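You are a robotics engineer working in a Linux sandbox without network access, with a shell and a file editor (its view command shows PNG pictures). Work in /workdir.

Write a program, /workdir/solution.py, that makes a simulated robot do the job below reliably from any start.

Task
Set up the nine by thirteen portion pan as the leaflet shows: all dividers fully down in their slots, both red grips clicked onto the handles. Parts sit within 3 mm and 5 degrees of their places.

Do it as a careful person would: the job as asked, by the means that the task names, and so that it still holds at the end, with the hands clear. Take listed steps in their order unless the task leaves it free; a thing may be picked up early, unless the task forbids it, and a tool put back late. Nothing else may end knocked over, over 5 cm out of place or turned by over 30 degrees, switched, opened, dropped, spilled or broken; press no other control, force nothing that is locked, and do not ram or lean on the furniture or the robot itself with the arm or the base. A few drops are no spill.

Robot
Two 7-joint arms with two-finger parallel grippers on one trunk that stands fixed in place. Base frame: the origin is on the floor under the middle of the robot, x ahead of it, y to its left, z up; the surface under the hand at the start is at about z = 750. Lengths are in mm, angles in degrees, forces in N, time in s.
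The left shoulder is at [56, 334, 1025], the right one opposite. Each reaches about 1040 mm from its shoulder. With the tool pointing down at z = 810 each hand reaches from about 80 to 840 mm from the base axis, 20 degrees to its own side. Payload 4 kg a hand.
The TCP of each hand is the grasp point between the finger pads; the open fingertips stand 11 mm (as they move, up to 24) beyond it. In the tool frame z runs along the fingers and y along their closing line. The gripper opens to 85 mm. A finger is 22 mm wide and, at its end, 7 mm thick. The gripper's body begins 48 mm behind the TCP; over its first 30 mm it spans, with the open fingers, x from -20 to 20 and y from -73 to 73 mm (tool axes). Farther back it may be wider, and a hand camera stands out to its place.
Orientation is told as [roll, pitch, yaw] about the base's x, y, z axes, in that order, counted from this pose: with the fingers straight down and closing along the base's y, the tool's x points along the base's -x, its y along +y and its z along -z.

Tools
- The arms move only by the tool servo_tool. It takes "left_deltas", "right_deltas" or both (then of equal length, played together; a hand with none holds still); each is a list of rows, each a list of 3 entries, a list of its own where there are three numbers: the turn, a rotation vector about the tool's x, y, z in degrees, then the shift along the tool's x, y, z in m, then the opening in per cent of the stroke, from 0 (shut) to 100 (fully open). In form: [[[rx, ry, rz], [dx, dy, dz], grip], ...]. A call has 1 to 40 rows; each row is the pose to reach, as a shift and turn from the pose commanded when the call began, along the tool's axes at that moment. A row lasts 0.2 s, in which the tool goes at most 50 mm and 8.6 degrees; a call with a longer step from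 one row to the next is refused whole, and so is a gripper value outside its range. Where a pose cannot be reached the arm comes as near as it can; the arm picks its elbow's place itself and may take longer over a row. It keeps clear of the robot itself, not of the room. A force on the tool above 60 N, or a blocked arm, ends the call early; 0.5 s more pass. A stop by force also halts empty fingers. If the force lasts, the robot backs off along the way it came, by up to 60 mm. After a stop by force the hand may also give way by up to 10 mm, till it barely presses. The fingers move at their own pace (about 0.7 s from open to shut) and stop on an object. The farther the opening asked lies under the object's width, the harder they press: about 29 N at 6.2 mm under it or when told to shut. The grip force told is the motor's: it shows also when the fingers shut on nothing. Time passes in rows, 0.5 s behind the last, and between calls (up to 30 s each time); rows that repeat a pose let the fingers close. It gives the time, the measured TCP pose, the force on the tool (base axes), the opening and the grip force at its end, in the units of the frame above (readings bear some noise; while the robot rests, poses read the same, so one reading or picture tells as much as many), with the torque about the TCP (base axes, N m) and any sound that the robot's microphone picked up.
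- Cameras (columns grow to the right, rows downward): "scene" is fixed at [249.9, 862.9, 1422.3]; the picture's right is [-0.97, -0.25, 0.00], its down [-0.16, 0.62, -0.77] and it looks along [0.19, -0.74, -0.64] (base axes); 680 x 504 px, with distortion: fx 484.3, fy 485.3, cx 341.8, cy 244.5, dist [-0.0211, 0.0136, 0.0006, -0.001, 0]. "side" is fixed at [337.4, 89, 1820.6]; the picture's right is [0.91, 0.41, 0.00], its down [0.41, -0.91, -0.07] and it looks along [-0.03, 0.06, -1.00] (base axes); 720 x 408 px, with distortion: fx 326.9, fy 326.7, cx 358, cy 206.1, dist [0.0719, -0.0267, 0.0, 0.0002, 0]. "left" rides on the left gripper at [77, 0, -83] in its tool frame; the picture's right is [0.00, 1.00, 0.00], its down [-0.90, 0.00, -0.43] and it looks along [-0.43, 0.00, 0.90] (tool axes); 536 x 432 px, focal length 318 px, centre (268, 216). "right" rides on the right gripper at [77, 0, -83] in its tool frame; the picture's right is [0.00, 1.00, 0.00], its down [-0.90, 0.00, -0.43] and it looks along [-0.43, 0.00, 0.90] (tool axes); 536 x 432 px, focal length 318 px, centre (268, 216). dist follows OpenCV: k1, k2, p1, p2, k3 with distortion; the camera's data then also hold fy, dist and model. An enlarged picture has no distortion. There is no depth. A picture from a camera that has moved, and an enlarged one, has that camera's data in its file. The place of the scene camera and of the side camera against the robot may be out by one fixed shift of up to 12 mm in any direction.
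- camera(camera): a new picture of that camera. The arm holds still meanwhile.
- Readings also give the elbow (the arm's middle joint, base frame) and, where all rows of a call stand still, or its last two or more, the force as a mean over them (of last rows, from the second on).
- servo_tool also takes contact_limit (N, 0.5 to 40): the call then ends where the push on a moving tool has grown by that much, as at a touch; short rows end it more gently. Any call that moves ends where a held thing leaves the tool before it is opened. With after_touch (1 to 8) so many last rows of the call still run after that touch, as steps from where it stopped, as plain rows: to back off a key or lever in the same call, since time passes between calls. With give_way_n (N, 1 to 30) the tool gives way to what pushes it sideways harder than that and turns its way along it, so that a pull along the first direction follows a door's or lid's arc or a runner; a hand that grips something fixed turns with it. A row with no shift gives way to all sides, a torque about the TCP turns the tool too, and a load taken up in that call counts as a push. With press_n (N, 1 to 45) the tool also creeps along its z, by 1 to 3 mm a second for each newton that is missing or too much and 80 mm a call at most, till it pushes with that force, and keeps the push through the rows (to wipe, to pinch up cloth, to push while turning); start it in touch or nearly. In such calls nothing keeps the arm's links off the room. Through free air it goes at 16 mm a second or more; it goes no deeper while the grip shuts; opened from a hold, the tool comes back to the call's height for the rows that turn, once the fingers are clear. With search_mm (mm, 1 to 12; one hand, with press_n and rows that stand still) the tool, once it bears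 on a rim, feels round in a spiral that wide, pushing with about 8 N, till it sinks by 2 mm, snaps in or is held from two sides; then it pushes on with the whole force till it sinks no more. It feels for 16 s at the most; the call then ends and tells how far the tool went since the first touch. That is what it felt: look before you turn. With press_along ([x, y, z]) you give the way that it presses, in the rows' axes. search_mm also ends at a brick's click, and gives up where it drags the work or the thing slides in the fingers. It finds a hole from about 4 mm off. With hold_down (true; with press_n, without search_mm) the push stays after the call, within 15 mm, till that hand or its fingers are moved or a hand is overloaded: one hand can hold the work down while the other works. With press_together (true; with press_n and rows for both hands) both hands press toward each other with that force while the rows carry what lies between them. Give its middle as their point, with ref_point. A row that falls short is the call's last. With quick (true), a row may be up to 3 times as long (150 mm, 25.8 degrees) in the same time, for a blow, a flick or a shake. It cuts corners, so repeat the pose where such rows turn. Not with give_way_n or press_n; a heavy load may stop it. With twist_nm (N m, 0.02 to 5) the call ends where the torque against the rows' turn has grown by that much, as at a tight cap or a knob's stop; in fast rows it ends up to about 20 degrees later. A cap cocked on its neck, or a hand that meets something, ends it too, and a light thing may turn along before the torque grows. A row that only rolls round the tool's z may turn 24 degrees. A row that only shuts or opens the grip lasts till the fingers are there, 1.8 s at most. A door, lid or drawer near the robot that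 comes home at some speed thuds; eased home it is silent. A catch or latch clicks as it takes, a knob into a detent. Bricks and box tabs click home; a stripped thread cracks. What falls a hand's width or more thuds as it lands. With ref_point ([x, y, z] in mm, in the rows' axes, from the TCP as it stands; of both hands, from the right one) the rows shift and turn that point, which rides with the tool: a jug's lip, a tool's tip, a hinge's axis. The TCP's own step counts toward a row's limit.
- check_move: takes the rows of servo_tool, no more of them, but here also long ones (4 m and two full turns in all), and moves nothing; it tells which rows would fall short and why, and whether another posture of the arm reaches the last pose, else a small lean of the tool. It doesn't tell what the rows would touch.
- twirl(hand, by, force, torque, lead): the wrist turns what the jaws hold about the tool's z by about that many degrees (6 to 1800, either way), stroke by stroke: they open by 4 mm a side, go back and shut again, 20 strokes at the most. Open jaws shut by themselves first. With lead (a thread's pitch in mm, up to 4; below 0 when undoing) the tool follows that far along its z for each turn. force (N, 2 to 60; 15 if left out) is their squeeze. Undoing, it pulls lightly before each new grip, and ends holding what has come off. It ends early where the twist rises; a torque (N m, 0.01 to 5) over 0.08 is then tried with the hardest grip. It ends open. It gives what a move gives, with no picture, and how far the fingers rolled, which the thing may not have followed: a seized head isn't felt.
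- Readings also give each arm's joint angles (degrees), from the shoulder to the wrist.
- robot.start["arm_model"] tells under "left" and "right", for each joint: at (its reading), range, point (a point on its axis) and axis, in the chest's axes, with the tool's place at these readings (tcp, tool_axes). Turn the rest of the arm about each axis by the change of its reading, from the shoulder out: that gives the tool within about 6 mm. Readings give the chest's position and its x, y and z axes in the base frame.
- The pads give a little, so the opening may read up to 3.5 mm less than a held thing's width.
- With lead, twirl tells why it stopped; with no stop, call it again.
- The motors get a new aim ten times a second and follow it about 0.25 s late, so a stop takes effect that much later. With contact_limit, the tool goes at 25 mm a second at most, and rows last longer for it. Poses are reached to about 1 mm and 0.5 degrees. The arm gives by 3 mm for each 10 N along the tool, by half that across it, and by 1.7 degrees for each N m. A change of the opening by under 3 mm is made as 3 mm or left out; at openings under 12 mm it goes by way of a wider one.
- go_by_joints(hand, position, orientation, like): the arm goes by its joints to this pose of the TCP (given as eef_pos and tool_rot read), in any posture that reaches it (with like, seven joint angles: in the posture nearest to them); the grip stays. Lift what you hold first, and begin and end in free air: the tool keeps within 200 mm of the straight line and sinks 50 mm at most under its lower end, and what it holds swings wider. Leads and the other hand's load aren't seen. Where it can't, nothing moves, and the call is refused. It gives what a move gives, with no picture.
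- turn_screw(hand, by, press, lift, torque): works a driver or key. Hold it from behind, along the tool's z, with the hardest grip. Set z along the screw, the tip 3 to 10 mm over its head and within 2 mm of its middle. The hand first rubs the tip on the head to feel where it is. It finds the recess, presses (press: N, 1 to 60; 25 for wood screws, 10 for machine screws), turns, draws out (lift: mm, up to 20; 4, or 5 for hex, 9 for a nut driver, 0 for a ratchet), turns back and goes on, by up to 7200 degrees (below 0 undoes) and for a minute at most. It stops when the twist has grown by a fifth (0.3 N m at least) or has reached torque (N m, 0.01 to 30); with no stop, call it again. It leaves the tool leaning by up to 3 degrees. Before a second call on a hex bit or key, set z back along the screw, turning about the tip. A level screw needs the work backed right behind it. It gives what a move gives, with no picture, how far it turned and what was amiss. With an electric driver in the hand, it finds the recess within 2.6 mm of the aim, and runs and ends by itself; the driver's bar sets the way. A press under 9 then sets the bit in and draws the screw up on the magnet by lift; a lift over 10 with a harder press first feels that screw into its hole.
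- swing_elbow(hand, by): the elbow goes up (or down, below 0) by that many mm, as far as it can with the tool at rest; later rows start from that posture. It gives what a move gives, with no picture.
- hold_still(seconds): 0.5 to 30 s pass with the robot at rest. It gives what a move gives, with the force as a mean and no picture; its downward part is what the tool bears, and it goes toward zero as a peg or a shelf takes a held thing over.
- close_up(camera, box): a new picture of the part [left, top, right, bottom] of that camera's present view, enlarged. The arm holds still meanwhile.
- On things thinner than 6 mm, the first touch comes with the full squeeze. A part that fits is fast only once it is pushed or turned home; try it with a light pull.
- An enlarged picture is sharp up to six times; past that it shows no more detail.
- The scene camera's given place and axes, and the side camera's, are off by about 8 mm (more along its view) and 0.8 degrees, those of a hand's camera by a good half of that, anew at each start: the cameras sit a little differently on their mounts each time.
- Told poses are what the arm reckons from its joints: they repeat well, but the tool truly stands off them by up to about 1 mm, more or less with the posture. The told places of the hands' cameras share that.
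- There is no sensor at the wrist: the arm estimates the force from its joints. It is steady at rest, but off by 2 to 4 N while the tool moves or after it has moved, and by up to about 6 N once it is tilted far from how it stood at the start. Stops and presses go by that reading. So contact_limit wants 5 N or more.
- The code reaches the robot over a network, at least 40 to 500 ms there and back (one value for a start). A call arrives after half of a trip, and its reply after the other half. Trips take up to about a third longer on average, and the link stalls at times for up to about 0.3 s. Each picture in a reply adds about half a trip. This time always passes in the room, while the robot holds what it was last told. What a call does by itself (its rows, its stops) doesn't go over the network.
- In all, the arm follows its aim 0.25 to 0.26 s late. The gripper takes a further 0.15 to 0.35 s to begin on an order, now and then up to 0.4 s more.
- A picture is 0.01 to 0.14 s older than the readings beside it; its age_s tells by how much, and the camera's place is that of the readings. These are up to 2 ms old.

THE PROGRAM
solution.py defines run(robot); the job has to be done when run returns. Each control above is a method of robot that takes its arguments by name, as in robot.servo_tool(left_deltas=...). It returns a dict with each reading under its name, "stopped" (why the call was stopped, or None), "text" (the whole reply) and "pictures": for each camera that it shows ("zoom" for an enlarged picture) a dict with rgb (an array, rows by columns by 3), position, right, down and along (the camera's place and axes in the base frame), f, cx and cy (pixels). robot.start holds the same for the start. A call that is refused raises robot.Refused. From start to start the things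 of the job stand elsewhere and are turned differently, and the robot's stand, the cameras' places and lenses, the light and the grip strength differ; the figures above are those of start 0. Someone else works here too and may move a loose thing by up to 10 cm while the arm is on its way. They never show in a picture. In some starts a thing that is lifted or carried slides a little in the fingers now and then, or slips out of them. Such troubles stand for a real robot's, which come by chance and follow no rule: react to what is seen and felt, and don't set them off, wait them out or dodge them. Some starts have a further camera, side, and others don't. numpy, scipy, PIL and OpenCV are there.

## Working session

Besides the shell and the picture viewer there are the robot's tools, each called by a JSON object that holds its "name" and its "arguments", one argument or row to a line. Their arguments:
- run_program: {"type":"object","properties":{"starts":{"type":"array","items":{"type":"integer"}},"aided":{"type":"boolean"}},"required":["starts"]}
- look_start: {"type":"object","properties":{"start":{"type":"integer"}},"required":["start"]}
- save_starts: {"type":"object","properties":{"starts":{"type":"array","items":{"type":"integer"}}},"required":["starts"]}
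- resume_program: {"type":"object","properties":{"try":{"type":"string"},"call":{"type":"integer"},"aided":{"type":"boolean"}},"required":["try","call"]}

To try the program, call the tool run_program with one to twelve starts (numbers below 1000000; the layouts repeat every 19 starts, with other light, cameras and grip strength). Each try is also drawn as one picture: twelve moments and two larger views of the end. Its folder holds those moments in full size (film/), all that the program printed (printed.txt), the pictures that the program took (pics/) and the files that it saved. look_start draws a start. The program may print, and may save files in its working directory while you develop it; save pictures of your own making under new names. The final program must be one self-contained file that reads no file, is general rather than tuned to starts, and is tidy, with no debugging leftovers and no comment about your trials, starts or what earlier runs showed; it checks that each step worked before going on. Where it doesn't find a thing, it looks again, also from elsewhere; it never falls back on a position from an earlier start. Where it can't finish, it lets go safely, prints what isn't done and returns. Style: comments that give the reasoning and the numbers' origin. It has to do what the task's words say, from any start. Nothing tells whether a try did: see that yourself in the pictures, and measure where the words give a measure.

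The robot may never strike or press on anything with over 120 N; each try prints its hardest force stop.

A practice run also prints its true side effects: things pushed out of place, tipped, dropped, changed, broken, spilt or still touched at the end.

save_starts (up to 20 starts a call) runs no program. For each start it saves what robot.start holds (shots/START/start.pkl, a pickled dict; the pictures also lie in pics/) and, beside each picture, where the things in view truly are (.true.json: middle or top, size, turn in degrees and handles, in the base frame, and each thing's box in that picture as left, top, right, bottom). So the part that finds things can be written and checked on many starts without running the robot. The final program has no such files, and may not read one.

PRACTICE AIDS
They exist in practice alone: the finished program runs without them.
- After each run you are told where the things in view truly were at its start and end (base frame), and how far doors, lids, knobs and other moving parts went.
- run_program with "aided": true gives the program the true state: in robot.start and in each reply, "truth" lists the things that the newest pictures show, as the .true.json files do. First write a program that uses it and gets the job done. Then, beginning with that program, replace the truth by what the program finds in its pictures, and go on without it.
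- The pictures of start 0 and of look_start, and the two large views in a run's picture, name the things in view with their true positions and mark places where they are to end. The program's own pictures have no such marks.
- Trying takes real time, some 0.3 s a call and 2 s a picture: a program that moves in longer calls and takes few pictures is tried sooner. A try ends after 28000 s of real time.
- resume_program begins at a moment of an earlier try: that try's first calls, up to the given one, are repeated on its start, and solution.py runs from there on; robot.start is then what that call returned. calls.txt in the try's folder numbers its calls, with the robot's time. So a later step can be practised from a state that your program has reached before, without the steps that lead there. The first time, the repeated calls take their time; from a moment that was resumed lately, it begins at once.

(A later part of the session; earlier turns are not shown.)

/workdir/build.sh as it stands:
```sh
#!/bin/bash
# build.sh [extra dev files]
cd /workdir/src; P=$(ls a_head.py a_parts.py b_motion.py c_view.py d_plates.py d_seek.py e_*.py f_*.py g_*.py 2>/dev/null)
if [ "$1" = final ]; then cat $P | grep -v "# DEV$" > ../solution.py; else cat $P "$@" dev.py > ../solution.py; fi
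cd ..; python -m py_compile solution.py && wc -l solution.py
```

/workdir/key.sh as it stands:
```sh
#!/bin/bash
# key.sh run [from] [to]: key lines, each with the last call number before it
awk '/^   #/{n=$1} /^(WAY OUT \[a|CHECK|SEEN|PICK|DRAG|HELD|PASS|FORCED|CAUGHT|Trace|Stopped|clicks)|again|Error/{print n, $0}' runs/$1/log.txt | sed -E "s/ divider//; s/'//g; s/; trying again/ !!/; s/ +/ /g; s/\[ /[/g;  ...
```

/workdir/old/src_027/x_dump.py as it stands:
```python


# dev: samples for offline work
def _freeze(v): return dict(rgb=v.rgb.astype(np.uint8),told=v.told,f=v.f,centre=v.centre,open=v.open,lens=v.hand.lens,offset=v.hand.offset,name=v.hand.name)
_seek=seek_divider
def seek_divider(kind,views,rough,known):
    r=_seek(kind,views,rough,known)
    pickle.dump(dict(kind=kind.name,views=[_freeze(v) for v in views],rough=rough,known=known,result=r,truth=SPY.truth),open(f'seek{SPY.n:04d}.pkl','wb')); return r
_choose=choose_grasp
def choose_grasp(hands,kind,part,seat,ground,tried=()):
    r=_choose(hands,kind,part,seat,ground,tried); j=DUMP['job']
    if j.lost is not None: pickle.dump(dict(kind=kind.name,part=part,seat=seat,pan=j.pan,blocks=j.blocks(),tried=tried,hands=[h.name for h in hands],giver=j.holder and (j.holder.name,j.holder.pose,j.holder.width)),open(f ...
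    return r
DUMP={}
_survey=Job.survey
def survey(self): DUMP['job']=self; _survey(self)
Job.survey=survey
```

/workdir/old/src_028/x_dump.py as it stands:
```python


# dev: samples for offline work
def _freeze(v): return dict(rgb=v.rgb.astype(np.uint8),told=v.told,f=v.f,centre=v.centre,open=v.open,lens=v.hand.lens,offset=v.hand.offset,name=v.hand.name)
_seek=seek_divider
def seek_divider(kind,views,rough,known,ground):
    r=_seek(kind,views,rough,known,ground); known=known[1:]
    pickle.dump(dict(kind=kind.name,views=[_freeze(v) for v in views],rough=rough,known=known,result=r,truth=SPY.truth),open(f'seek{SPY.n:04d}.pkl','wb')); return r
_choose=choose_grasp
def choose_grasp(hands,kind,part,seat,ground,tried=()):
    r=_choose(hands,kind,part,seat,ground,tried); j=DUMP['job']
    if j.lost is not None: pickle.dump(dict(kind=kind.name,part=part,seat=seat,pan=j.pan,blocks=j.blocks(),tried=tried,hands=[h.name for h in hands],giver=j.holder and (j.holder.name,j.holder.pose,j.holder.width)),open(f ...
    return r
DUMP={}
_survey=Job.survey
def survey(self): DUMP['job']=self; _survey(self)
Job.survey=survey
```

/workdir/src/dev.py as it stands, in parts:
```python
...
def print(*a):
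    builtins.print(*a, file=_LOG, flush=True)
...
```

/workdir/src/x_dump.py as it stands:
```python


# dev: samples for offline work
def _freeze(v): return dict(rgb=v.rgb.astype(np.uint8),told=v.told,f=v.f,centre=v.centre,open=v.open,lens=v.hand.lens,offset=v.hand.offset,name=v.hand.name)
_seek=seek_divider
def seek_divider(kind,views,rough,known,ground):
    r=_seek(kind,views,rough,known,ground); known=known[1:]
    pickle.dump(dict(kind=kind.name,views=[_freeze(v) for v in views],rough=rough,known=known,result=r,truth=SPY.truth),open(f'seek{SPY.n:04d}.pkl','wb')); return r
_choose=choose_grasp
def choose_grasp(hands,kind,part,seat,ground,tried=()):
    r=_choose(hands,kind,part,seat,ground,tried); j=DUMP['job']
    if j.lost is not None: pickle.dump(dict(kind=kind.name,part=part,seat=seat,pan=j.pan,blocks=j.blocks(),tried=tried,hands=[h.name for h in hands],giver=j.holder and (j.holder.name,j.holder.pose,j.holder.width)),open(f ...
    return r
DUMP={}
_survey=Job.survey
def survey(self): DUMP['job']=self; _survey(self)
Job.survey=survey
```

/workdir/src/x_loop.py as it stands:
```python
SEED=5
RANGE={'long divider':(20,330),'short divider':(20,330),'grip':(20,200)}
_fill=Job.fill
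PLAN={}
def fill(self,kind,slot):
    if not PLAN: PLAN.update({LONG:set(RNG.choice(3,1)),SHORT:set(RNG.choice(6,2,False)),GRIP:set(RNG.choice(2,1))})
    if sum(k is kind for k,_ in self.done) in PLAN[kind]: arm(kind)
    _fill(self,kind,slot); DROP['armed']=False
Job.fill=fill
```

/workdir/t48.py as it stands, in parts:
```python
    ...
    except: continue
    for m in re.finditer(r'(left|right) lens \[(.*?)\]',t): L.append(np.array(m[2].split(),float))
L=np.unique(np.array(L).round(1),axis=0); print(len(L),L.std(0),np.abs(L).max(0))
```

```bash
cd /workdir && ./build.sh final && python lint.py; awk 'length>120' solution.py; cp solution.py old/final_029.py; ./build.sh x_dump.py
```

```text
2283 solution.py
['                print(f"{trouble}; trying again")', '                    print(f"{trouble}; trying again")', '            print(f"a {kind.name} looks raised; trying again")', '                print(trouble)', '        print("All nine dividers are down in their slots and both grips have clicked on.")', '        print(f"Stopped, as {trouble}. Not in place: {\', \'.join(missing)}.")']
2373 solution.py
```

{"name": "run_program", "arguments": {
  "starts": [300,301,302,303,304,305,306,307,308,309]
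}}

```text
start 300: the program ran to its end; ended at 978 s after 441 calls; force stops 0; side effects: none; picture: runs/030_start300/film.png
truly, at the start (base frame, mm): portion pan middle [454.0, 71.0, 789.0], turned -91.0 degrees; long divider middle [407.0, 405.0, 793.0], turned -1.0 degrees; long divider middle [407.0, 365.0, 793.0], turned -1.0 degrees; long divider middle [406.0, 325.0, 793.0], turned -1.0 degrees; short divider middle [343.0, -178.0, 793.0], turned -1.0 degrees; short divider middle [343.0, -208.0, 793.0], turned -1.0 degrees; short divider middle [343.0, -238.0, 793.0], turned -1.0 degrees; short divider middle [342.0, -268.0, 793.0], turned -1.0 degrees; short divider middle [342.0, -298.0, 793.0], turned -1.0 degrees; short divider middle [342.0, -328.0, 793.0], turned -1.0 degrees; silicone grip middle [277.0, 96.0, 771.0], turned -109.0 degrees; silicone grip middle [247.0, -60.0, 771.0], turned 60.0 degrees; short divider holder middle [342.0, -253.0, 773.0], turned -91.0 degrees; beech pastry board middle [403.0, 50.0, 756.0], turned -91.0 degrees; long divider holder middle [407.0, 365.0, 773.0], turned -91.0 degrees; pan leaflet middle [749.0, 83.0, 883.0], turned -83.0 degrees
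truly, at the end (base frame, mm): portion pan middle [454.0, 71.0, 789.0], turned -90.0 degrees; long divider middle [397.0, 72.0, 789.0], turned -91.0 degrees; long divider middle [454.0, 71.0, 789.0], turned -91.0 degrees; long divider middle [511.0, 71.0, 789.0], turned -91.0 degrees; short divider middle [456.0, 189.0, 789.0], turned 0.0 degrees; short divider middle [455.0, 142.0, 789.0], turned 0.0 degrees; short divider middle [455.0, 94.0, 789.0], turned 0.0 degrees; short divider middle [454.0, 47.0, 789.0], turned 0.0 degrees; short divider middle [453.0, 0.0, 789.0], turned -1.0 degrees; short divider middle [453.0, -47.0, 789.0], turned 0.0 degrees; silicone grip middle [456.0, 271.0, 812.0], turned -91.0 degrees; silicone grip middle [453.0, -129.0, 812.0], turned 90.0 degrees; plastic measure middle [460.0, -634.0, 753.0], turned 178.0 degrees; plastic measure middle [640.0, -610.0, 752.0], turned 10.0 degrees; long divider holder middle [407.0, 364.0, 773.0], turned -91.0 degrees; plastic measure middle [620.0, -742.0, 753.0], turned -5.0 degrees
All nine dividers are down in their slots and both grips have clicked on.

start 301: the program ran to its end; ended at 951 s after 421 calls; force stops 0; side effects: none; picture: runs/030_start301/film.png
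truly, at the start (base frame, mm): portion pan middle [645.0, -20.0, 789.0], turned -89.0 degrees; long divider middle [592.0, 313.0, 793.0], turned 1.0 degrees; long divider middle [592.0, 273.0, 793.0], turned 1.0 degrees; long divider middle [593.0, 233.0, 793.0], turned 1.0 degrees; short divider middle [540.0, -271.0, 793.0], turned 1.0 degrees; short divider middle [540.0, -301.0, 793.0], turned 1.0 degrees; short divider middle [541.0, -331.0, 793.0], turned 1.0 degrees; short divider middle [541.0, -361.0, 793.0], turned 1.0 degrees; short divider middle [541.0, -391.0, 793.0], turned 1.0 degrees; short divider middle [542.0, -421.0, 793.0], turned 1.0 degrees; silicone grip middle [455.0, 75.0, 771.0], turned -123.0 degrees; silicone grip middle [437.0, -85.0, 771.0], turned 152.0 degrees; short divider holder middle [541.0, -346.0, 773.0], turned -89.0 degrees; long divider holder middle [592.0, 273.0, 773.0], turned -89.0 degrees; beech pastry board middle [596.0, -42.0, 756.0], turned -89.0 degrees; pan leaflet middle [924.0, 110.0, 883.0], turned -86.0 degrees
truly, at the end (base frame, mm): portion pan middle [646.0, -20.0, 789.0], turned -89.0 degrees; long divider middle [589.0, -20.0, 789.0], turned -89.0 degrees; long divider middle [646.0, -20.0, 789.0], turned -89.0 degrees; long divider middle [703.0, -19.0, 789.0], turned -89.0 degrees; short divider middle [645.0, 98.0, 789.0], turned 1.0 degrees; short divider middle [646.0, 51.0, 789.0], turned 1.0 degrees; short divider middle [646.0, 4.0, 789.0], turned 1.0 degrees; short divider middle [647.0, -44.0, 789.0], turned 1.0 degrees; short divider middle [647.0, -91.0, 789.0], turned 1.0 degrees; short divider middle [648.0, -138.0, 789.0], turned 1.0 degrees; silicone grip middle [644.0, 180.0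, 812.0], turned -89.0 degrees; silicone grip middle [648.0, -220.0, 812.0], turned 91.0 degrees; short divider holder middle [541.0, -347.0, 773.0], turned -89.0 degrees; plastic measure middle [660.0, -684.0, 753.0], turned 178.0 degrees
All nine dividers are down in their slots and both grips have clicked on.

start 302: the program ran to its end; ended at 985 s after 411 calls; force stops 0; side effects: none; picture: runs/030_start302/film.png
truly, at the start (base frame, mm): portion pan middle [595.0, 93.0, 789.0], turned -90.0 degrees; long divider middle [545.0, 426.0, 793.0], turned 0.0 degrees; long divider middle [545.0, 386.0, 793.0], turned 0.0 degrees; long divider middle [545.0, 346.0, 793.0], turned 0.0 degrees; short divider middle [487.0, -157.0, 793.0], turned 0.0 degrees; short divider middle [487.0, -187.0, 793.0], turned 0.0 degrees; short divider middle [487.0, -217.0, 793.0], turned 0.0 degrees; short divider middle [487.0, -247.0, 793.0], turned 0.0 degrees; short divider middle [487.0, -277.0, 793.0], turned 0.0 degrees; short divider middle [487.0, -307.0, 793.0], turned 0.0 degrees; silicone grip middle [409.0, 116.0, 771.0], turned -91.0 degrees; silicone grip middle [407.0, -64.0, 771.0], turned -37.0 degrees; beech pastry board middle [545.0, 71.0, 756.0], turned -90.0 degrees; short divider holder middle [487.0, -232.0, 773.0], turned -90.0 degrees; long divider holder middle [545.0, 386.0, 773.0], turned -90.0 degrees; pan leaflet middle [850.0, 116.0, 883.0], turned -92.0 degrees
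truly, at the end (base frame, mm): portion pan middle [596.0, 92.0, 789.0], turned -90.0 degrees; long divider middle [539.0, 92.0, 789.0], turned -90.0 degrees; long divider middle [596.0, 92.0, 789.0], turned -90.0 degrees; long divider middle [653.0, 92.0, 789.0], turned -90.0 degrees; short divider middle [595.0, 210.0, 789.0], turned 0.0 degrees; short divider middle [596.0, 163.0, 789.0], turned 0.0 degrees; short divider middle [596.0, 115.0, 789.0], turned 0.0 degrees; short divider middle [596.0, 68.0, 789.0], turned 0.0 degrees; short divider middle [596.0, 21.0, 789.0], turned 0.0 degrees; short divider middle [596.0, -26.0, 789.0], turned 0.0 degrees; silicone grip middle [596.0, 292.0, 812.0], turned -90.0 degrees; silicone grip middle [596.0, -108.0, 812.0], turned -90.0 degrees; plastic measure middle [610.0, -634.0, 753.0], turned 178.0 degrees; long divider holder middle [545.0, 386.0, 773.0], turned -90.0 degrees
All nine dividers are down in their slots and both grips have clicked on.

start 303: the program ran to its end; ended at 990 s after 438 calls; force stops 0; side effects: none; picture: runs/030_start303/film.png
truly, at the start (base frame, mm): portion pan middle [507.0, 190.0, 789.0], turned -90.0 degrees; long divider middle [457.0, 523.0, 793.0], turned 0.0 degrees; long divider middle [457.0, 483.0, 793.0], turned 0.0 degrees; long divider middle [457.0, 443.0, 793.0], turned 0.0 degrees; short divider middle [399.0, -60.0, 793.0], turned 0.0 degrees; short divider middle [399.0, -90.0, 793.0], turned 0.0 degrees; short divider middle [399.0, -120.0, 793.0], turned 0.0 degrees; short divider middle [399.0, -150.0, 793.0], turned 0.0 degrees; short divider middle [399.0, -180.0, 793.0], turned 0.0 degrees; short divider middle [399.0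, -210.0, 793.0], turned 0.0 degrees; silicone grip middle [306.0, 273.0, 771.0], turned 127.0 degrees; silicone grip middle [314.0, 134.0, 771.0], turned -29.0 degrees; short divider holder middle [399.0, -135.0, 773.0], turned -90.0 degrees; long divider holder middle [457.0, 483.0, 773.0], turned -90.0 degrees; beech pastry board middle [457.0, 168.0, 756.0], turned -90.0 degrees; pan leaflet middle [771.0, 131.0, 883.0], turned -92.0 degrees
truly, at the end (base frame, mm): portion pan middle [508.0, 190.0, 789.0], turned -90.0 degrees; long divider middle [451.0, 190.0, 789.0], turned -90.0 degrees; long divider middle [508.0, 190.0, 789.0], turned -90.0 degrees; long divider middle [566.0, 190.0, 789.0], turned -90.0 degrees; short divider middle [508.0, 307.0, 789.0], turned 0.0 degrees; short divider middle [508.0, 260.0, 789.0], turned 0.0 degrees; short divider middle [508.0, 213.0, 789.0], turned 0.0 degrees; short divider middle [508.0, 166.0, 789.0], turned 0.0 degrees; short divider middle [509.0, 119.0, 789.0], turned 0.0 degrees; short divider middle [509.0, 72.0, 789.0], turned 0.0 degrees; silicone grip middle [508.0, 390.0, 812.0], turned 90.0 degrees; silicone grip middle [508.0, -10.0, 812.0], turned -90.0 degrees; long divider holder middle [457.0, 483.0, 773.0], turned -90.0 degrees; plastic measure middle [510.0, -534.0, 753.0], turned 178.0 degrees; plastic measure middle [670.0, -642.0, 753.0], turned -5.0 degrees; plastic measure middle [690.0, -511.0, 752.0], turned 10.0 degrees
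All nine dividers are down in their slots and both grips have clicked on.

start 304: the program ran to its end; ended at 1013 s after 451 calls; force stops 0; side effects: none; picture: runs/030_start304/film.png
truly, at the start (base frame, mm): portion pan middle [448.0, 162.0, 789.0], turned -89.0 degrees; long divider middle [392.0, 495.0, 793.0], turned 1.0 degrees; long divider middle [393.0, 455.0, 793.0], turned 1.0 degrees; long divider middle [393.0, 415.0, 793.0], turned 1.0 degrees; short divider middle [345.0, -89.0, 793.0], turned 1.0 degrees; short divider middle [345.0, -119.0, 793.0], turned 1.0 degrees; short divider middle [346.0, -149.0, 793.0], turned 1.0 degrees; short divider middle [346.0, -179.0, 793.0], turned 1.0 degrees; short divider middle [347.0, -209.0, 793.0], turned 1.0 degrees; short divider middle [347.0, -239.0, 793.0], turned 1.0 degrees; silicone grip middle [260.0, 293.0, 771.0], turned -131.0 degrees; silicone grip middle [250.0, 74.0, 771.0], turned -130.0 degrees; short divider holder middle [346.0, -164.0, 773.0], turned -89.0 degrees; beech pastry board middle [398.0, 140.0, 756.0], turned -89.0 degrees; long divider holder middle [393.0, 455.0, 773.0], turned -89.0 degrees; pan leaflet middle [741.0, 198.0, 883.0], turned -99.0 degrees
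truly, at the end (base frame, mm): portion pan middle [448.0, 163.0, 789.0], turned -89.0 degrees; long divider middle [391.0, 161.0, 789.0], turned -89.0 degrees; long divider middle [449.0, 163.0, 789.0], turned -89.0 degrees; long divider middle [506.0, 164.0, 789.0], turned -89.0 degrees; short divider middle [446.0, 280.0, 789.0], turned 1.0 degrees; short divider middle [448.0, 233.0, 789.0], turned 1.0 degrees; short divider middle [448.0, 186.0, 789.0], turned 1.0 degrees; short divider middle [449.0, 139.0, 789.0], turned 1.0 degrees; short divider middle [450.0, 92.0, 789.0], turned 1.0 degrees; short divider middle [451.0, 44.0, 789.0], turned 1.0 degrees; silicone grip middle [445.0, 362.0, 812.0], turned -89.0 degrees; silicone grip middle [452.0, -37.0, 812.0], turned -89.0 degrees; plastic measure middle [460.0, -584.0, 753.0], turned 178.0 degrees; long divider holder middle [393.0, 456.0, 773.0], turned -89.0 degrees; plastic measure middle [640.0, -560.0, 752.0], turned 10.0 degrees; plastic measure middle [620.0, -692.0, 753.0], turned -5.0 degrees
All nine dividers are down in their slots and both grips have clicked on.

start 305: the program ran to its end; ended at 913 s after 450 calls; force stops 0; side effects: none; picture: runs/030_start305/film.png
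truly, at the start (base frame, mm): portion pan middle [604.0, 19.0, 789.0], turned -90.0 degrees; long divider middle [554.0, 352.0, 793.0], turned 0.0 degrees; long divider middle [554.0, 312.0, 793.0], turned 0.0 degrees; long divider middle [554.0, 272.0, 793.0], turned 0.0 degrees; short divider middle [496.0, -231.0, 793.0], turned 0.0 degrees; short divider middle [496.0, -261.0, 793.0], turned 0.0 degrees; short divider middle [496.0, -291.0, 793.0], turned 0.0 degrees; short divider middle [496.0, -321.0, 793.0], turned 0.0 degrees; short divider middle [496.0, -351.0, 793.0], turned 0.0 degrees; short divider middle [496.0, -381.0, 793.0], turned 0.0 degrees; silicone grip middle [386.0, 35.0, 771.0], turned 167.0 degrees; silicone grip middle [419.0, -88.0, 771.0], turned 0.0 degrees; short divider holder middle [496.0, -306.0, 773.0], turned -90.0 degrees; long divider holder middle [554.0, 312.0, 773.0], turned -90.0 degrees; beech pastry board middle [554.0, -3.0, 756.0], turned -90.0 degrees
truly, at the end (base frame, mm): portion pan middle [605.0, 19.0, 789.0], turned -90.0 degrees; long divider middle [548.0, 19.0, 789.0], turned -90.0 degrees; long divider middle [605.0, 19.0, 789.0], turned -90.0 degrees; long divider middle [663.0, 19.0, 789.0], turned -90.0 degrees; short divider middle [606.0, 137.0, 789.0], turned 0.0 degrees; short divider middle [606.0, 90.0, 789.0], turned 0.0 degrees; short divider middle [606.0, 42.0, 789.0], turned 0.0 degrees; short divider middle [605.0, -4.0, 789.0], turned 0.0 degrees; short divider middle [605.0, -51.0, 789.0], turned 0.0 degrees; short divider middle [606.0, -99.0, 789.0], turned 0.0 degrees; silicone grip middle [605.0, 219.0, 812.0], turned 90.0 degrees; silicone grip middle [605.0, -181.0, 812.0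], turned -90.0 degrees; plastic measure middle [610.0, -684.0, 753.0], turned 178.0 degrees; short divider holder middle [496.0, -306.0, 773.0], turned -90.0 degrees; long divider holder middle [555.0, 312.0, 773.0], turned -90.0 degrees
a long divider slipped out of the left hand; trying again
All nine dividers are down in their slots and both grips have clicked on.

start 306: the program ran to its end; ended at 901 s after 427 calls; force stops 0; side effects: none; picture: runs/030_start306/film.png
truly, at the start (base frame, mm): portion pan middle [492.0, 10.0, 789.0], turned -90.0 degrees; long divider middle [443.0, 343.0, 793.0], turned 0.0 degrees; long divider middle [443.0, 303.0, 793.0], turned 0.0 degrees; long divider middle [443.0, 263.0, 793.0], turned 0.0 degrees; short divider middle [384.0, -240.0, 793.0], turned 0.0 degrees; short divider middle [383.0, -270.0, 793.0], turned 0.0 degrees; short divider middle [383.0, -300.0, 793.0], turned 0.0 degrees; short divider middle [383.0, -330.0, 793.0], turned 0.0 degrees; short divider middle [383.0, -360.0, 793.0], turned 0.0 degrees; short divider middle [383.0, -390.0, 793.0], turned 0.0 degrees; silicone grip middle [288.0, 75.0, 771.0], turned 24.0 degrees; silicone grip middle [295.0, -31.0, 771.0], turned -100.0 degrees; short divider holder middle [383.0, -315.0, 773.0], turned -90.0 degrees; beech pastry board middle [442.0, -12.0, 756.0], turned -90.0 degrees; long divider holder middle [443.0, 303.0, 773.0], turned -90.0 degrees; pan leaflet middle [747.0, -22.0, 883.0], turned -90.0 degrees
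truly, at the end (base frame, mm): portion pan middle [493.0, 9.0, 789.0], turned -90.0 degrees; long divider middle [435.0, 10.0, 789.0], turned -90.0 degrees; long divider middle [493.0, 9.0, 789.0], turned -90.0 degrees; long divider middle [550.0, 9.0, 789.0], turned -90.0 degrees; short divider middle [493.0, 127.0, 789.0], turned 0.0 degrees; short divider middle [493.0, 80.0, 789.0], turned 0.0 degrees; short divider middle [492.0, 32.0, 789.0], turned 0.0 degrees; short divider middle [493.0, -14.0, 789.0], turned 0.0 degrees; short divider middle [493.0, -61.0, 789.0], turned 0.0 degrees; short divider middle [493.0, -108.0, 789.0], turned 0.0 degrees; silicone grip middle [493.0, 209.0, 812.0], turned 90.0 degrees; silicone grip middle [492.0, -191.0, 812.0], turned -90.0 degrees; plastic measure middle [510.0, -734.0, 753.0], turned 178.0 degrees; short divider holder middle [383.0, -315.0, 773.0], turned -90.0 degrees; plastic measure middle [690.0, -710.0, 752.0], turned 10.0 degrees; long divider holder middle [443.0, 303.0, 773.0], turned -90.0 degrees
All nine dividers are down in their slots and both grips have clicked on.

start 307: the program ran to its end; ended at 1102 s after 491 calls; force stops 0; side effects: none; picture: runs/030_start307/film.png
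truly, at the start (base frame, mm): portion pan middle [450.0, 94.0, 789.0], turned -90.0 degrees; long divider middle [400.0, 427.0, 793.0], turned 0.0 degrees; long divider middle [400.0, 387.0, 793.0], turned 0.0 degrees; long divider middle [400.0, 347.0, 793.0], turned 0.0 degrees; short divider middle [342.0, -156.0, 793.0], turned 0.0 degrees; short divider middle [342.0, -186.0, 793.0], turned 0.0 degrees; short divider middle [342.0, -216.0, 793.0], turned 0.0 degrees; short divider middle [342.0, -246.0, 793.0], turned 0.0 degrees; short divider middle [342.0, -276.0, 793.0], turned 0.0 degrees; short divider middle [342.0, -306.0, 793.0], turned 0.0 degrees; silicone grip middle [240.0, 180.0, 771.0], turned 140.0 degrees; silicone grip middle [253.0, 5.0, 771.0], turned 137.0 degrees; pan leaflet middle [744.0, 179.0, 883.0], turned -85.0 degrees; short divider holder middle [342.0, -231.0, 773.0], turned -90.0 degrees; beech pastry board middle [400.0, 72.0, 756.0], turned -90.0 degrees; long divider holder middle [400.0, 387.0, 773.0], turned -90.0 degrees
truly, at the end (base frame, mm): portion pan middle [451.0, 94.0, 789.0], turned -90.0 degrees; long divider middle [394.0, 93.0, 789.0], turned -90.0 degrees; long divider middle [451.0, 94.0, 789.0], turned -90.0 degrees; long divider middle [508.0, 94.0, 789.0], turned -90.0 degrees; short divider middle [451.0, 212.0, 789.0], turned 0.0 degrees; short divider middle [451.0, 165.0, 789.0], turned 0.0 degrees; short divider middle [451.0, 117.0, 789.0], turned 0.0 degrees; short divider middle [451.0, 70.0, 789.0], turned 0.0 degrees; short divider middle [451.0, 23.0, 789.0], turned 0.0 degrees; short divider middle [452.0, -25.0, 789.0], turned 0.0 degrees; silicone grip middle [450.0, 294.0, 812.0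], turned 90.0 degrees; silicone grip middle [452.0, -106.0, 812.0], turned 90.0 degrees; plastic measure middle [460.0, -584.0, 753.0], turned 178.0 degrees; long divider holder middle [400.0, 387.0, 773.0], turned -90.0 degrees; plastic measure middle [640.0, -561.0, 752.0], turned 10.0 degrees; plastic measure middle [620.0, -692.0, 753.0], turned -5.0 degrees
a short divider slipped out of the right hand; trying again
All nine dividers are down in their slots and both grips have clicked on.

start 308: the program ran to its end; ended at 1288 s after 585 calls; force stops 0; side effects: none; picture: runs/030_start308/film.png
truly, at the start (base frame, mm): portion pan middle [599.0, -41.0, 789.0], turned -90.0 degrees; long divider middle [550.0, 292.0, 793.0], turned 0.0 degrees; long divider middle [550.0, 252.0, 793.0], turned 0.0 degrees; long divider middle [549.0, 212.0, 793.0], turned 0.0 degrees; short divider middle [491.0, -291.0, 793.0], turned 0.0 degrees; short divider middle [491.0, -321.0, 793.0], turned 0.0 degrees; short divider middle [491.0, -351.0, 793.0], turned 0.0 degrees; short divider middle [491.0, -381.0, 793.0], turned 0.0 degrees; short divider middle [491.0, -411.0, 793.0], turned 0.0 degrees; short divider middle [491.0, -441.0, 793.0], turned 0.0 degrees; silicone grip middle [397.0, 99.0, 771.0], turned -16.0 degrees; silicone grip middle [448.0, -135.0, 771.0], turned 13.0 degrees; short divider holder middle [491.0, -366.0, 773.0], turned -90.0 degrees; beech pastry board middle [549.0, -63.0, 756.0], turned -90.0 degrees; long divider holder middle [550.0, 252.0, 773.0], turned -90.0 degrees
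truly, at the end (base frame, mm): portion pan middle [599.0, -41.0, 789.0], turned -90.0 degrees; long divider middle [543.0, -41.0, 789.0], turned -90.0 degrees; long divider middle [600.0, -41.0, 789.0], turned -90.0 degrees; long divider middle [657.0, -42.0, 789.0], turned -90.0 degrees; short divider middle [600.0, 77.0, 789.0], turned 0.0 degrees; short divider middle [600.0, 29.0, 789.0], turned 0.0 degrees; short divider middle [600.0, -17.0, 789.0], turned 0.0 degrees; short divider middle [599.0, -65.0, 789.0], turned 0.0 degrees; short divider middle [600.0, -111.0, 789.0], turned 0.0 degrees; short divider middle [600.0, -159.0, 789.0], turned 180.0 degrees; silicone grip middle [600.0, 159.0, 812.0], turned -90.0 degrees; silicone grip middle [599.0, -241.0, 812.0], turned 90.0 degrees; short divider holder middle [491.0, -366.0, 773.0], turned -90.0 degrees; plastic measure middle [610.0, -734.0, 753.0], turned 178.0 degrees
a short divider slipped out of the right hand; trying again
a short divider slipped out of the right hand; trying again
All nine dividers are down in their slots and both grips have clicked on.

start 309: the program ran to its end; ended at 909 s after 442 calls; force stops 0; side effects: none; picture: runs/030_start309/film.png
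truly, at the start (base frame, mm): portion pan middle [498.0, 202.0, 789.0], turned -89.0 degrees; long divider middle [444.0, 535.0, 793.0], turned 1.0 degrees; long divider middle [445.0, 495.0, 793.0], turned 1.0 degrees; long divider middle [445.0, 455.0, 793.0], turned 1.0 degrees; short divider middle [394.0, -49.0, 793.0], turned 1.0 degrees; short divider middle [394.0, -79.0, 793.0], turned 1.0 degrees; short divider middle [394.0, -109.0, 793.0], turned 1.0 degrees; short divider middle [395.0, -139.0, 793.0], turned 1.0 degrees; short divider middle [395.0, -169.0, 793.0], turned 1.0 degrees; short divider middle [396.0, -199.0, 793.0], turned 1.0 degrees; silicone grip middle [317.0, 246.0, 771.0], turned -44.0 degrees; silicone grip middle [302.0, 56.0, 771.0], turned -176.0 degrees; long divider holder middle [445.0, 495.0, 773.0], turned -89.0 degrees; short divider holder middle [395.0, -124.0, 773.0], turned -89.0 degrees; beech pastry board middle [449.0, 180.0, 756.0], turned -89.0 degrees; pan leaflet middle [773.0, 181.0, 883.0], turned -97.0 degrees
truly, at the end (base frame, mm): portion pan middle [499.0, 202.0, 789.0], turned -89.0 degrees; long divider middle [442.0, 202.0, 789.0], turned -89.0 degrees; long divider middle [499.0, 202.0, 789.0], turned -89.0 degrees; long divider middle [557.0, 203.0, 789.0], turned -89.0 degrees; short divider middle [498.0, 320.0, 789.0], turned 0.0 degrees; short divider middle [498.0, 273.0, 789.0], turned 0.0 degrees; short divider middle [499.0, 226.0, 789.0], turned 1.0 degrees; short divider middle [500.0, 179.0, 789.0], turned 1.0 degrees; short divider middle [500.0, 131.0, 789.0], turned 1.0 degrees; short divider middle [500.0, 84.0, 789.0], turned 1.0 degrees; silicone grip middle [497.0, 402.0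, 812.0], turned -90.0 degrees; silicone grip middle [501.0, 2.0, 812.0], turned -90.0 degrees; long divider holder middle [445.0, 494.0, 773.0], turned -89.0 degrees; plastic measure middle [510.0, -534.0, 753.0], turned 178.0 degrees; plastic measure middle [670.0, -642.0, 753.0], turned -5.0 degrees; plastic measure middle [690.0, -511.0, 752.0], turned 10.0 degrees
All nine dividers are down in their slots and both grips have clicked on.
```

View /workdir/runs/030_start308/film.png

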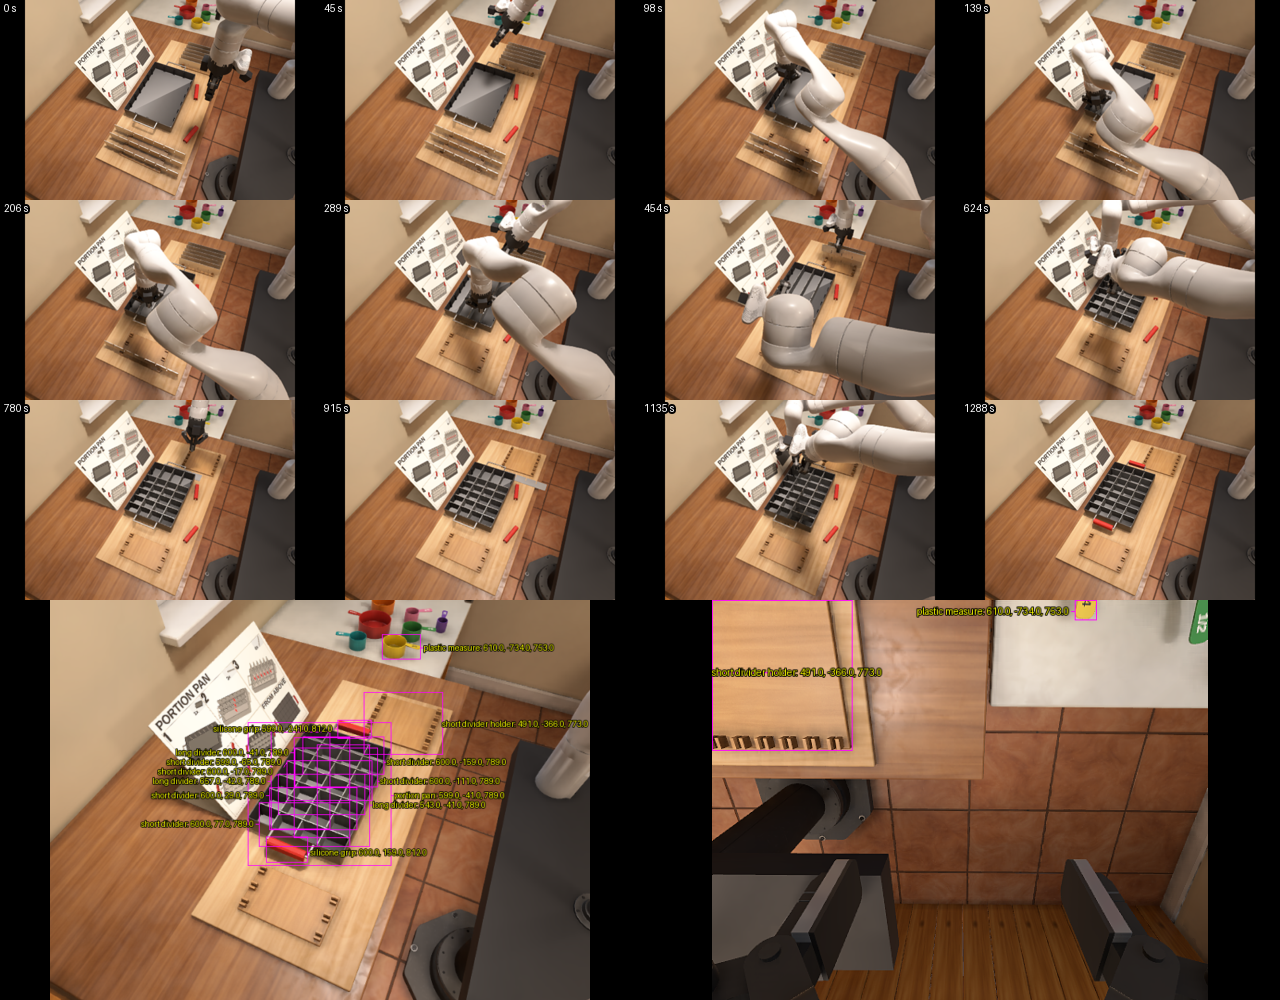

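```bash
cd /workdir && for s in 305 307 308; do echo == $s; ./key.sh 030_start$s | grep -v "CHECK\|clicks\|PICK grip\|SEEN grip"; done; echo; grep -h "again$" runs/0[23]*/log.txt | sed -E 's/\[.*\]//; s/left|right/H/' | sort | uniq -c | sort -rn | head -30; grep -c CAUGHT runs/030*/log.txt | tr '\n' ' '
```

```text
== 305
#111 a long slipped out of the left hand !!
#129 SEEN long [-78.4 39.4 37.5] x [-0.2 1. 0.2] z [-1. -0.2 0.2] 0.88 
#129 PICK long left [526.4 58.5 799.5] {roll 0 along 125 lean 15 depth 15 skew 45}
== 307
#342 a short slipped out of the right hand !!
#361 SEEN short [-76.9 -285. 22.8] x [-1. -0. 0.] z [-0. 1. -0.] 0.85 
#361 PICK short right [375.1 -191.9 784.8] {roll -90 along 0 lean -12 depth 11 skew 0}
#380 HELD [-0.3 -0.9 -0.4] [-0.8 0. 0.1] 0.64 
#380 PASS left {roll 0 along 36 lean 0 depth 25 skew 0}
== 308
#148 a short slipped out of the right hand !!
#167 SEEN short [-109.2 -250.8 26.5] x [-1. -0. -0.] z [-0. 0. 1.] 0.71 
#167 PICK short right [491. -292.2 788.5] {roll 0 along 21 lean 0 depth 25 skew 0}
#352 a short slipped out of the right hand !!
#371 SEEN short [-31.2 -200.9 -0.8] x [1. -0. -0.] z [0. 1. -0.] 0.69 
#371 DRAG right [-34.3 -30. -16.6] 0 [-148. 0.5 0.]
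#396 SEEN short [-177.5 -199.5 0.7] x [-1. 0. -0.] z [0. 1. -0.] 0.8 
#396 DRAG right [-0. 28. -0.] 0 [5.2 6.1 0.]
#422 SEEN short [-171.4 -193. 0.5] x [1. -0. -0.] z [0. 1. 0.] 0.78 
#422 PICK short right [428.5 -234.2 762.5] {roll 90 along 12 lean -25 depth 2 skew 0}
#439 HELD [0.4 0.8 -1.7] [0.8 0.6 -0.4] 0.79 
#463 SEEN short [1.4 0.8 50.3] x [-0.9 0.5 -0.] z [-0.5 -0.9 -0.] 0.87 
#466 PICK short left [600.9 -41.2 812.3] {roll 90 along 12 lean 35 depth 2 skew 0}
#484 HELD [-2.1 0.1 -2.1] [1. 0. 0.2] 0.65 
#484 PASS right {roll 0 along -36 lean 0 depth 25 skew 0}

     70 a short divider slipped out of the H hand; trying again
     44 a long divider slipped out of the H hand; trying again
     18 a grip slipped out of the H hand; trying again
     16 the short divider can't be taken where it lies; trying again
     12 the grip is no longer where it was; trying again
      9 the pan was not found; trying again
      8 the pan is not where it was; trying again
      7 a short divider looks raised; trying again
      4 the short divider can't be got into the open; trying again
      4 the grip is not home in its place; trying again
      4 the fingers missed the grip; trying again
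      3 the long divider can't be got into the open; trying again
      3 the fingers missed the short divider; trying again
      2 the short divider is no longer where it was; trying again
      2 the other arm is in the way of the H one; trying again
      2 the H hand did not get to ; trying again
      1 the short divider is not home in its place; trying again
      1 the long divider is not home in its place; trying again
      1 the grip was not found; trying again
      1 the fingers missed the long divider; trying again
      1 the fingers met something on their way to the grip; trying again
      1 a long divider looks raised; trying again
runs/030_start300/log.txt:0 runs/030_start301/log.txt:0 runs/030_start302/log.txt:0 runs/030_start303/log.txt:0 runs/030_start304/log.txt:0 runs/030_start305/log.txt:0 runs/030_start306/log.txt:0 runs/030_start307/log.txt:0 runs/030_start308/log.txt:0 runs/030_start309/log.txt:0 
```

```bash
cd /workdir && grep "again$" runs/0{20,21,22,30}*/log.txt | grep -v slipped | sed 's/runs.//; s/.log.txt//' | uniq -c; echo; grep -H "pan moved" runs/0*/log.txt | python -c "
import sys,re,numpy as np
for l in sys.stdin:
    m=re.search(r'\[(.*)\] (.*)',l); v=np.array(m[1].split(),float)
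    if np.hypot(*v)>8: print(l.strip())
" | head -20; echo; grep -H "^RACK" runs/0{20,21,22,30}*/log.txt | awk '$4!=$6' | sed 's/runs.//; s/.log.txt//' | head -20; grep -H "no longer" runs/0*/log.txt | sed 's/runs.//; s/.log.txt//' | uniq -c
```

```text
      1 020_start203:the grip is not home in its place; trying again
      1 021_start211:the grip is not home in its place; trying again
      1 021_start213:the short divider is not home in its place; trying again
      1 021_start215:the long divider is not home in its place; trying again
      8 021_start215:the pan is not where it was; trying again
      1 021_start225:the fingers missed the grip; trying again
      1 022_start230:a long divider looks raised; trying again
      3 022_start234:a short divider looks raised; trying again
      1 022_start241:the grip is no longer where it was; trying again

runs/018_start120/log.txt:pan moved [-0.8  9.3] -0.61
runs/023_start127/log.txt:pan moved [ 1.9 -8. ] 0.09

020_start200:RACK short divider 6 of 5
020_start201:RACK short divider 5 of 6
020_start202:RACK long divider 1 of 0
020_start202:RACK short divider 4 of 3
020_start205:RACK long divider 3 of 2
020_start206:RACK long divider 3 of 2
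020_start206:RACK long divider 3 of 2
020_start206:RACK short divider 1 of 0
020_start208:RACK short divider 3 of 2
020_start208:RACK short divider 3 of 2
021_start213:RACK short divider 5 of 4
022_start234:RACK short divider 1 of 0
022_start241:RACK short divider 3 of 2
030_start308:RACK short divider 6 of 5
      1 009_start13:the grip is no longer where it was; trying again
      1 014_start100:the grip is no longer where it was; trying again
      1 015_start110:the grip is no longer where it was; trying again
      1 018_start118:the grip is no longer where it was; trying again
      1 019_start121:the grip is no longer where it was; trying again
      1 019_start122:the grip is no longer where it was; trying again
      1 022_start241:the grip is no longer where it was; trying again
      2 023_start126:the short divider is no longer where it was; trying again
     11 025_start131:the grip is no longer where it was; trying again
      1 025_start131:Stopped, as the grip is no longer where it was. Not in place: 0 x long divider, 0 x short divider, 2 x grip.
```

```bash
cd /workdir && sed -i 's/^SEED=5/SEED=6/' src/x_loop.py && ./build.sh x_dump.py x_force.py x_loop.py
```

```text
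2407 solution.py
```

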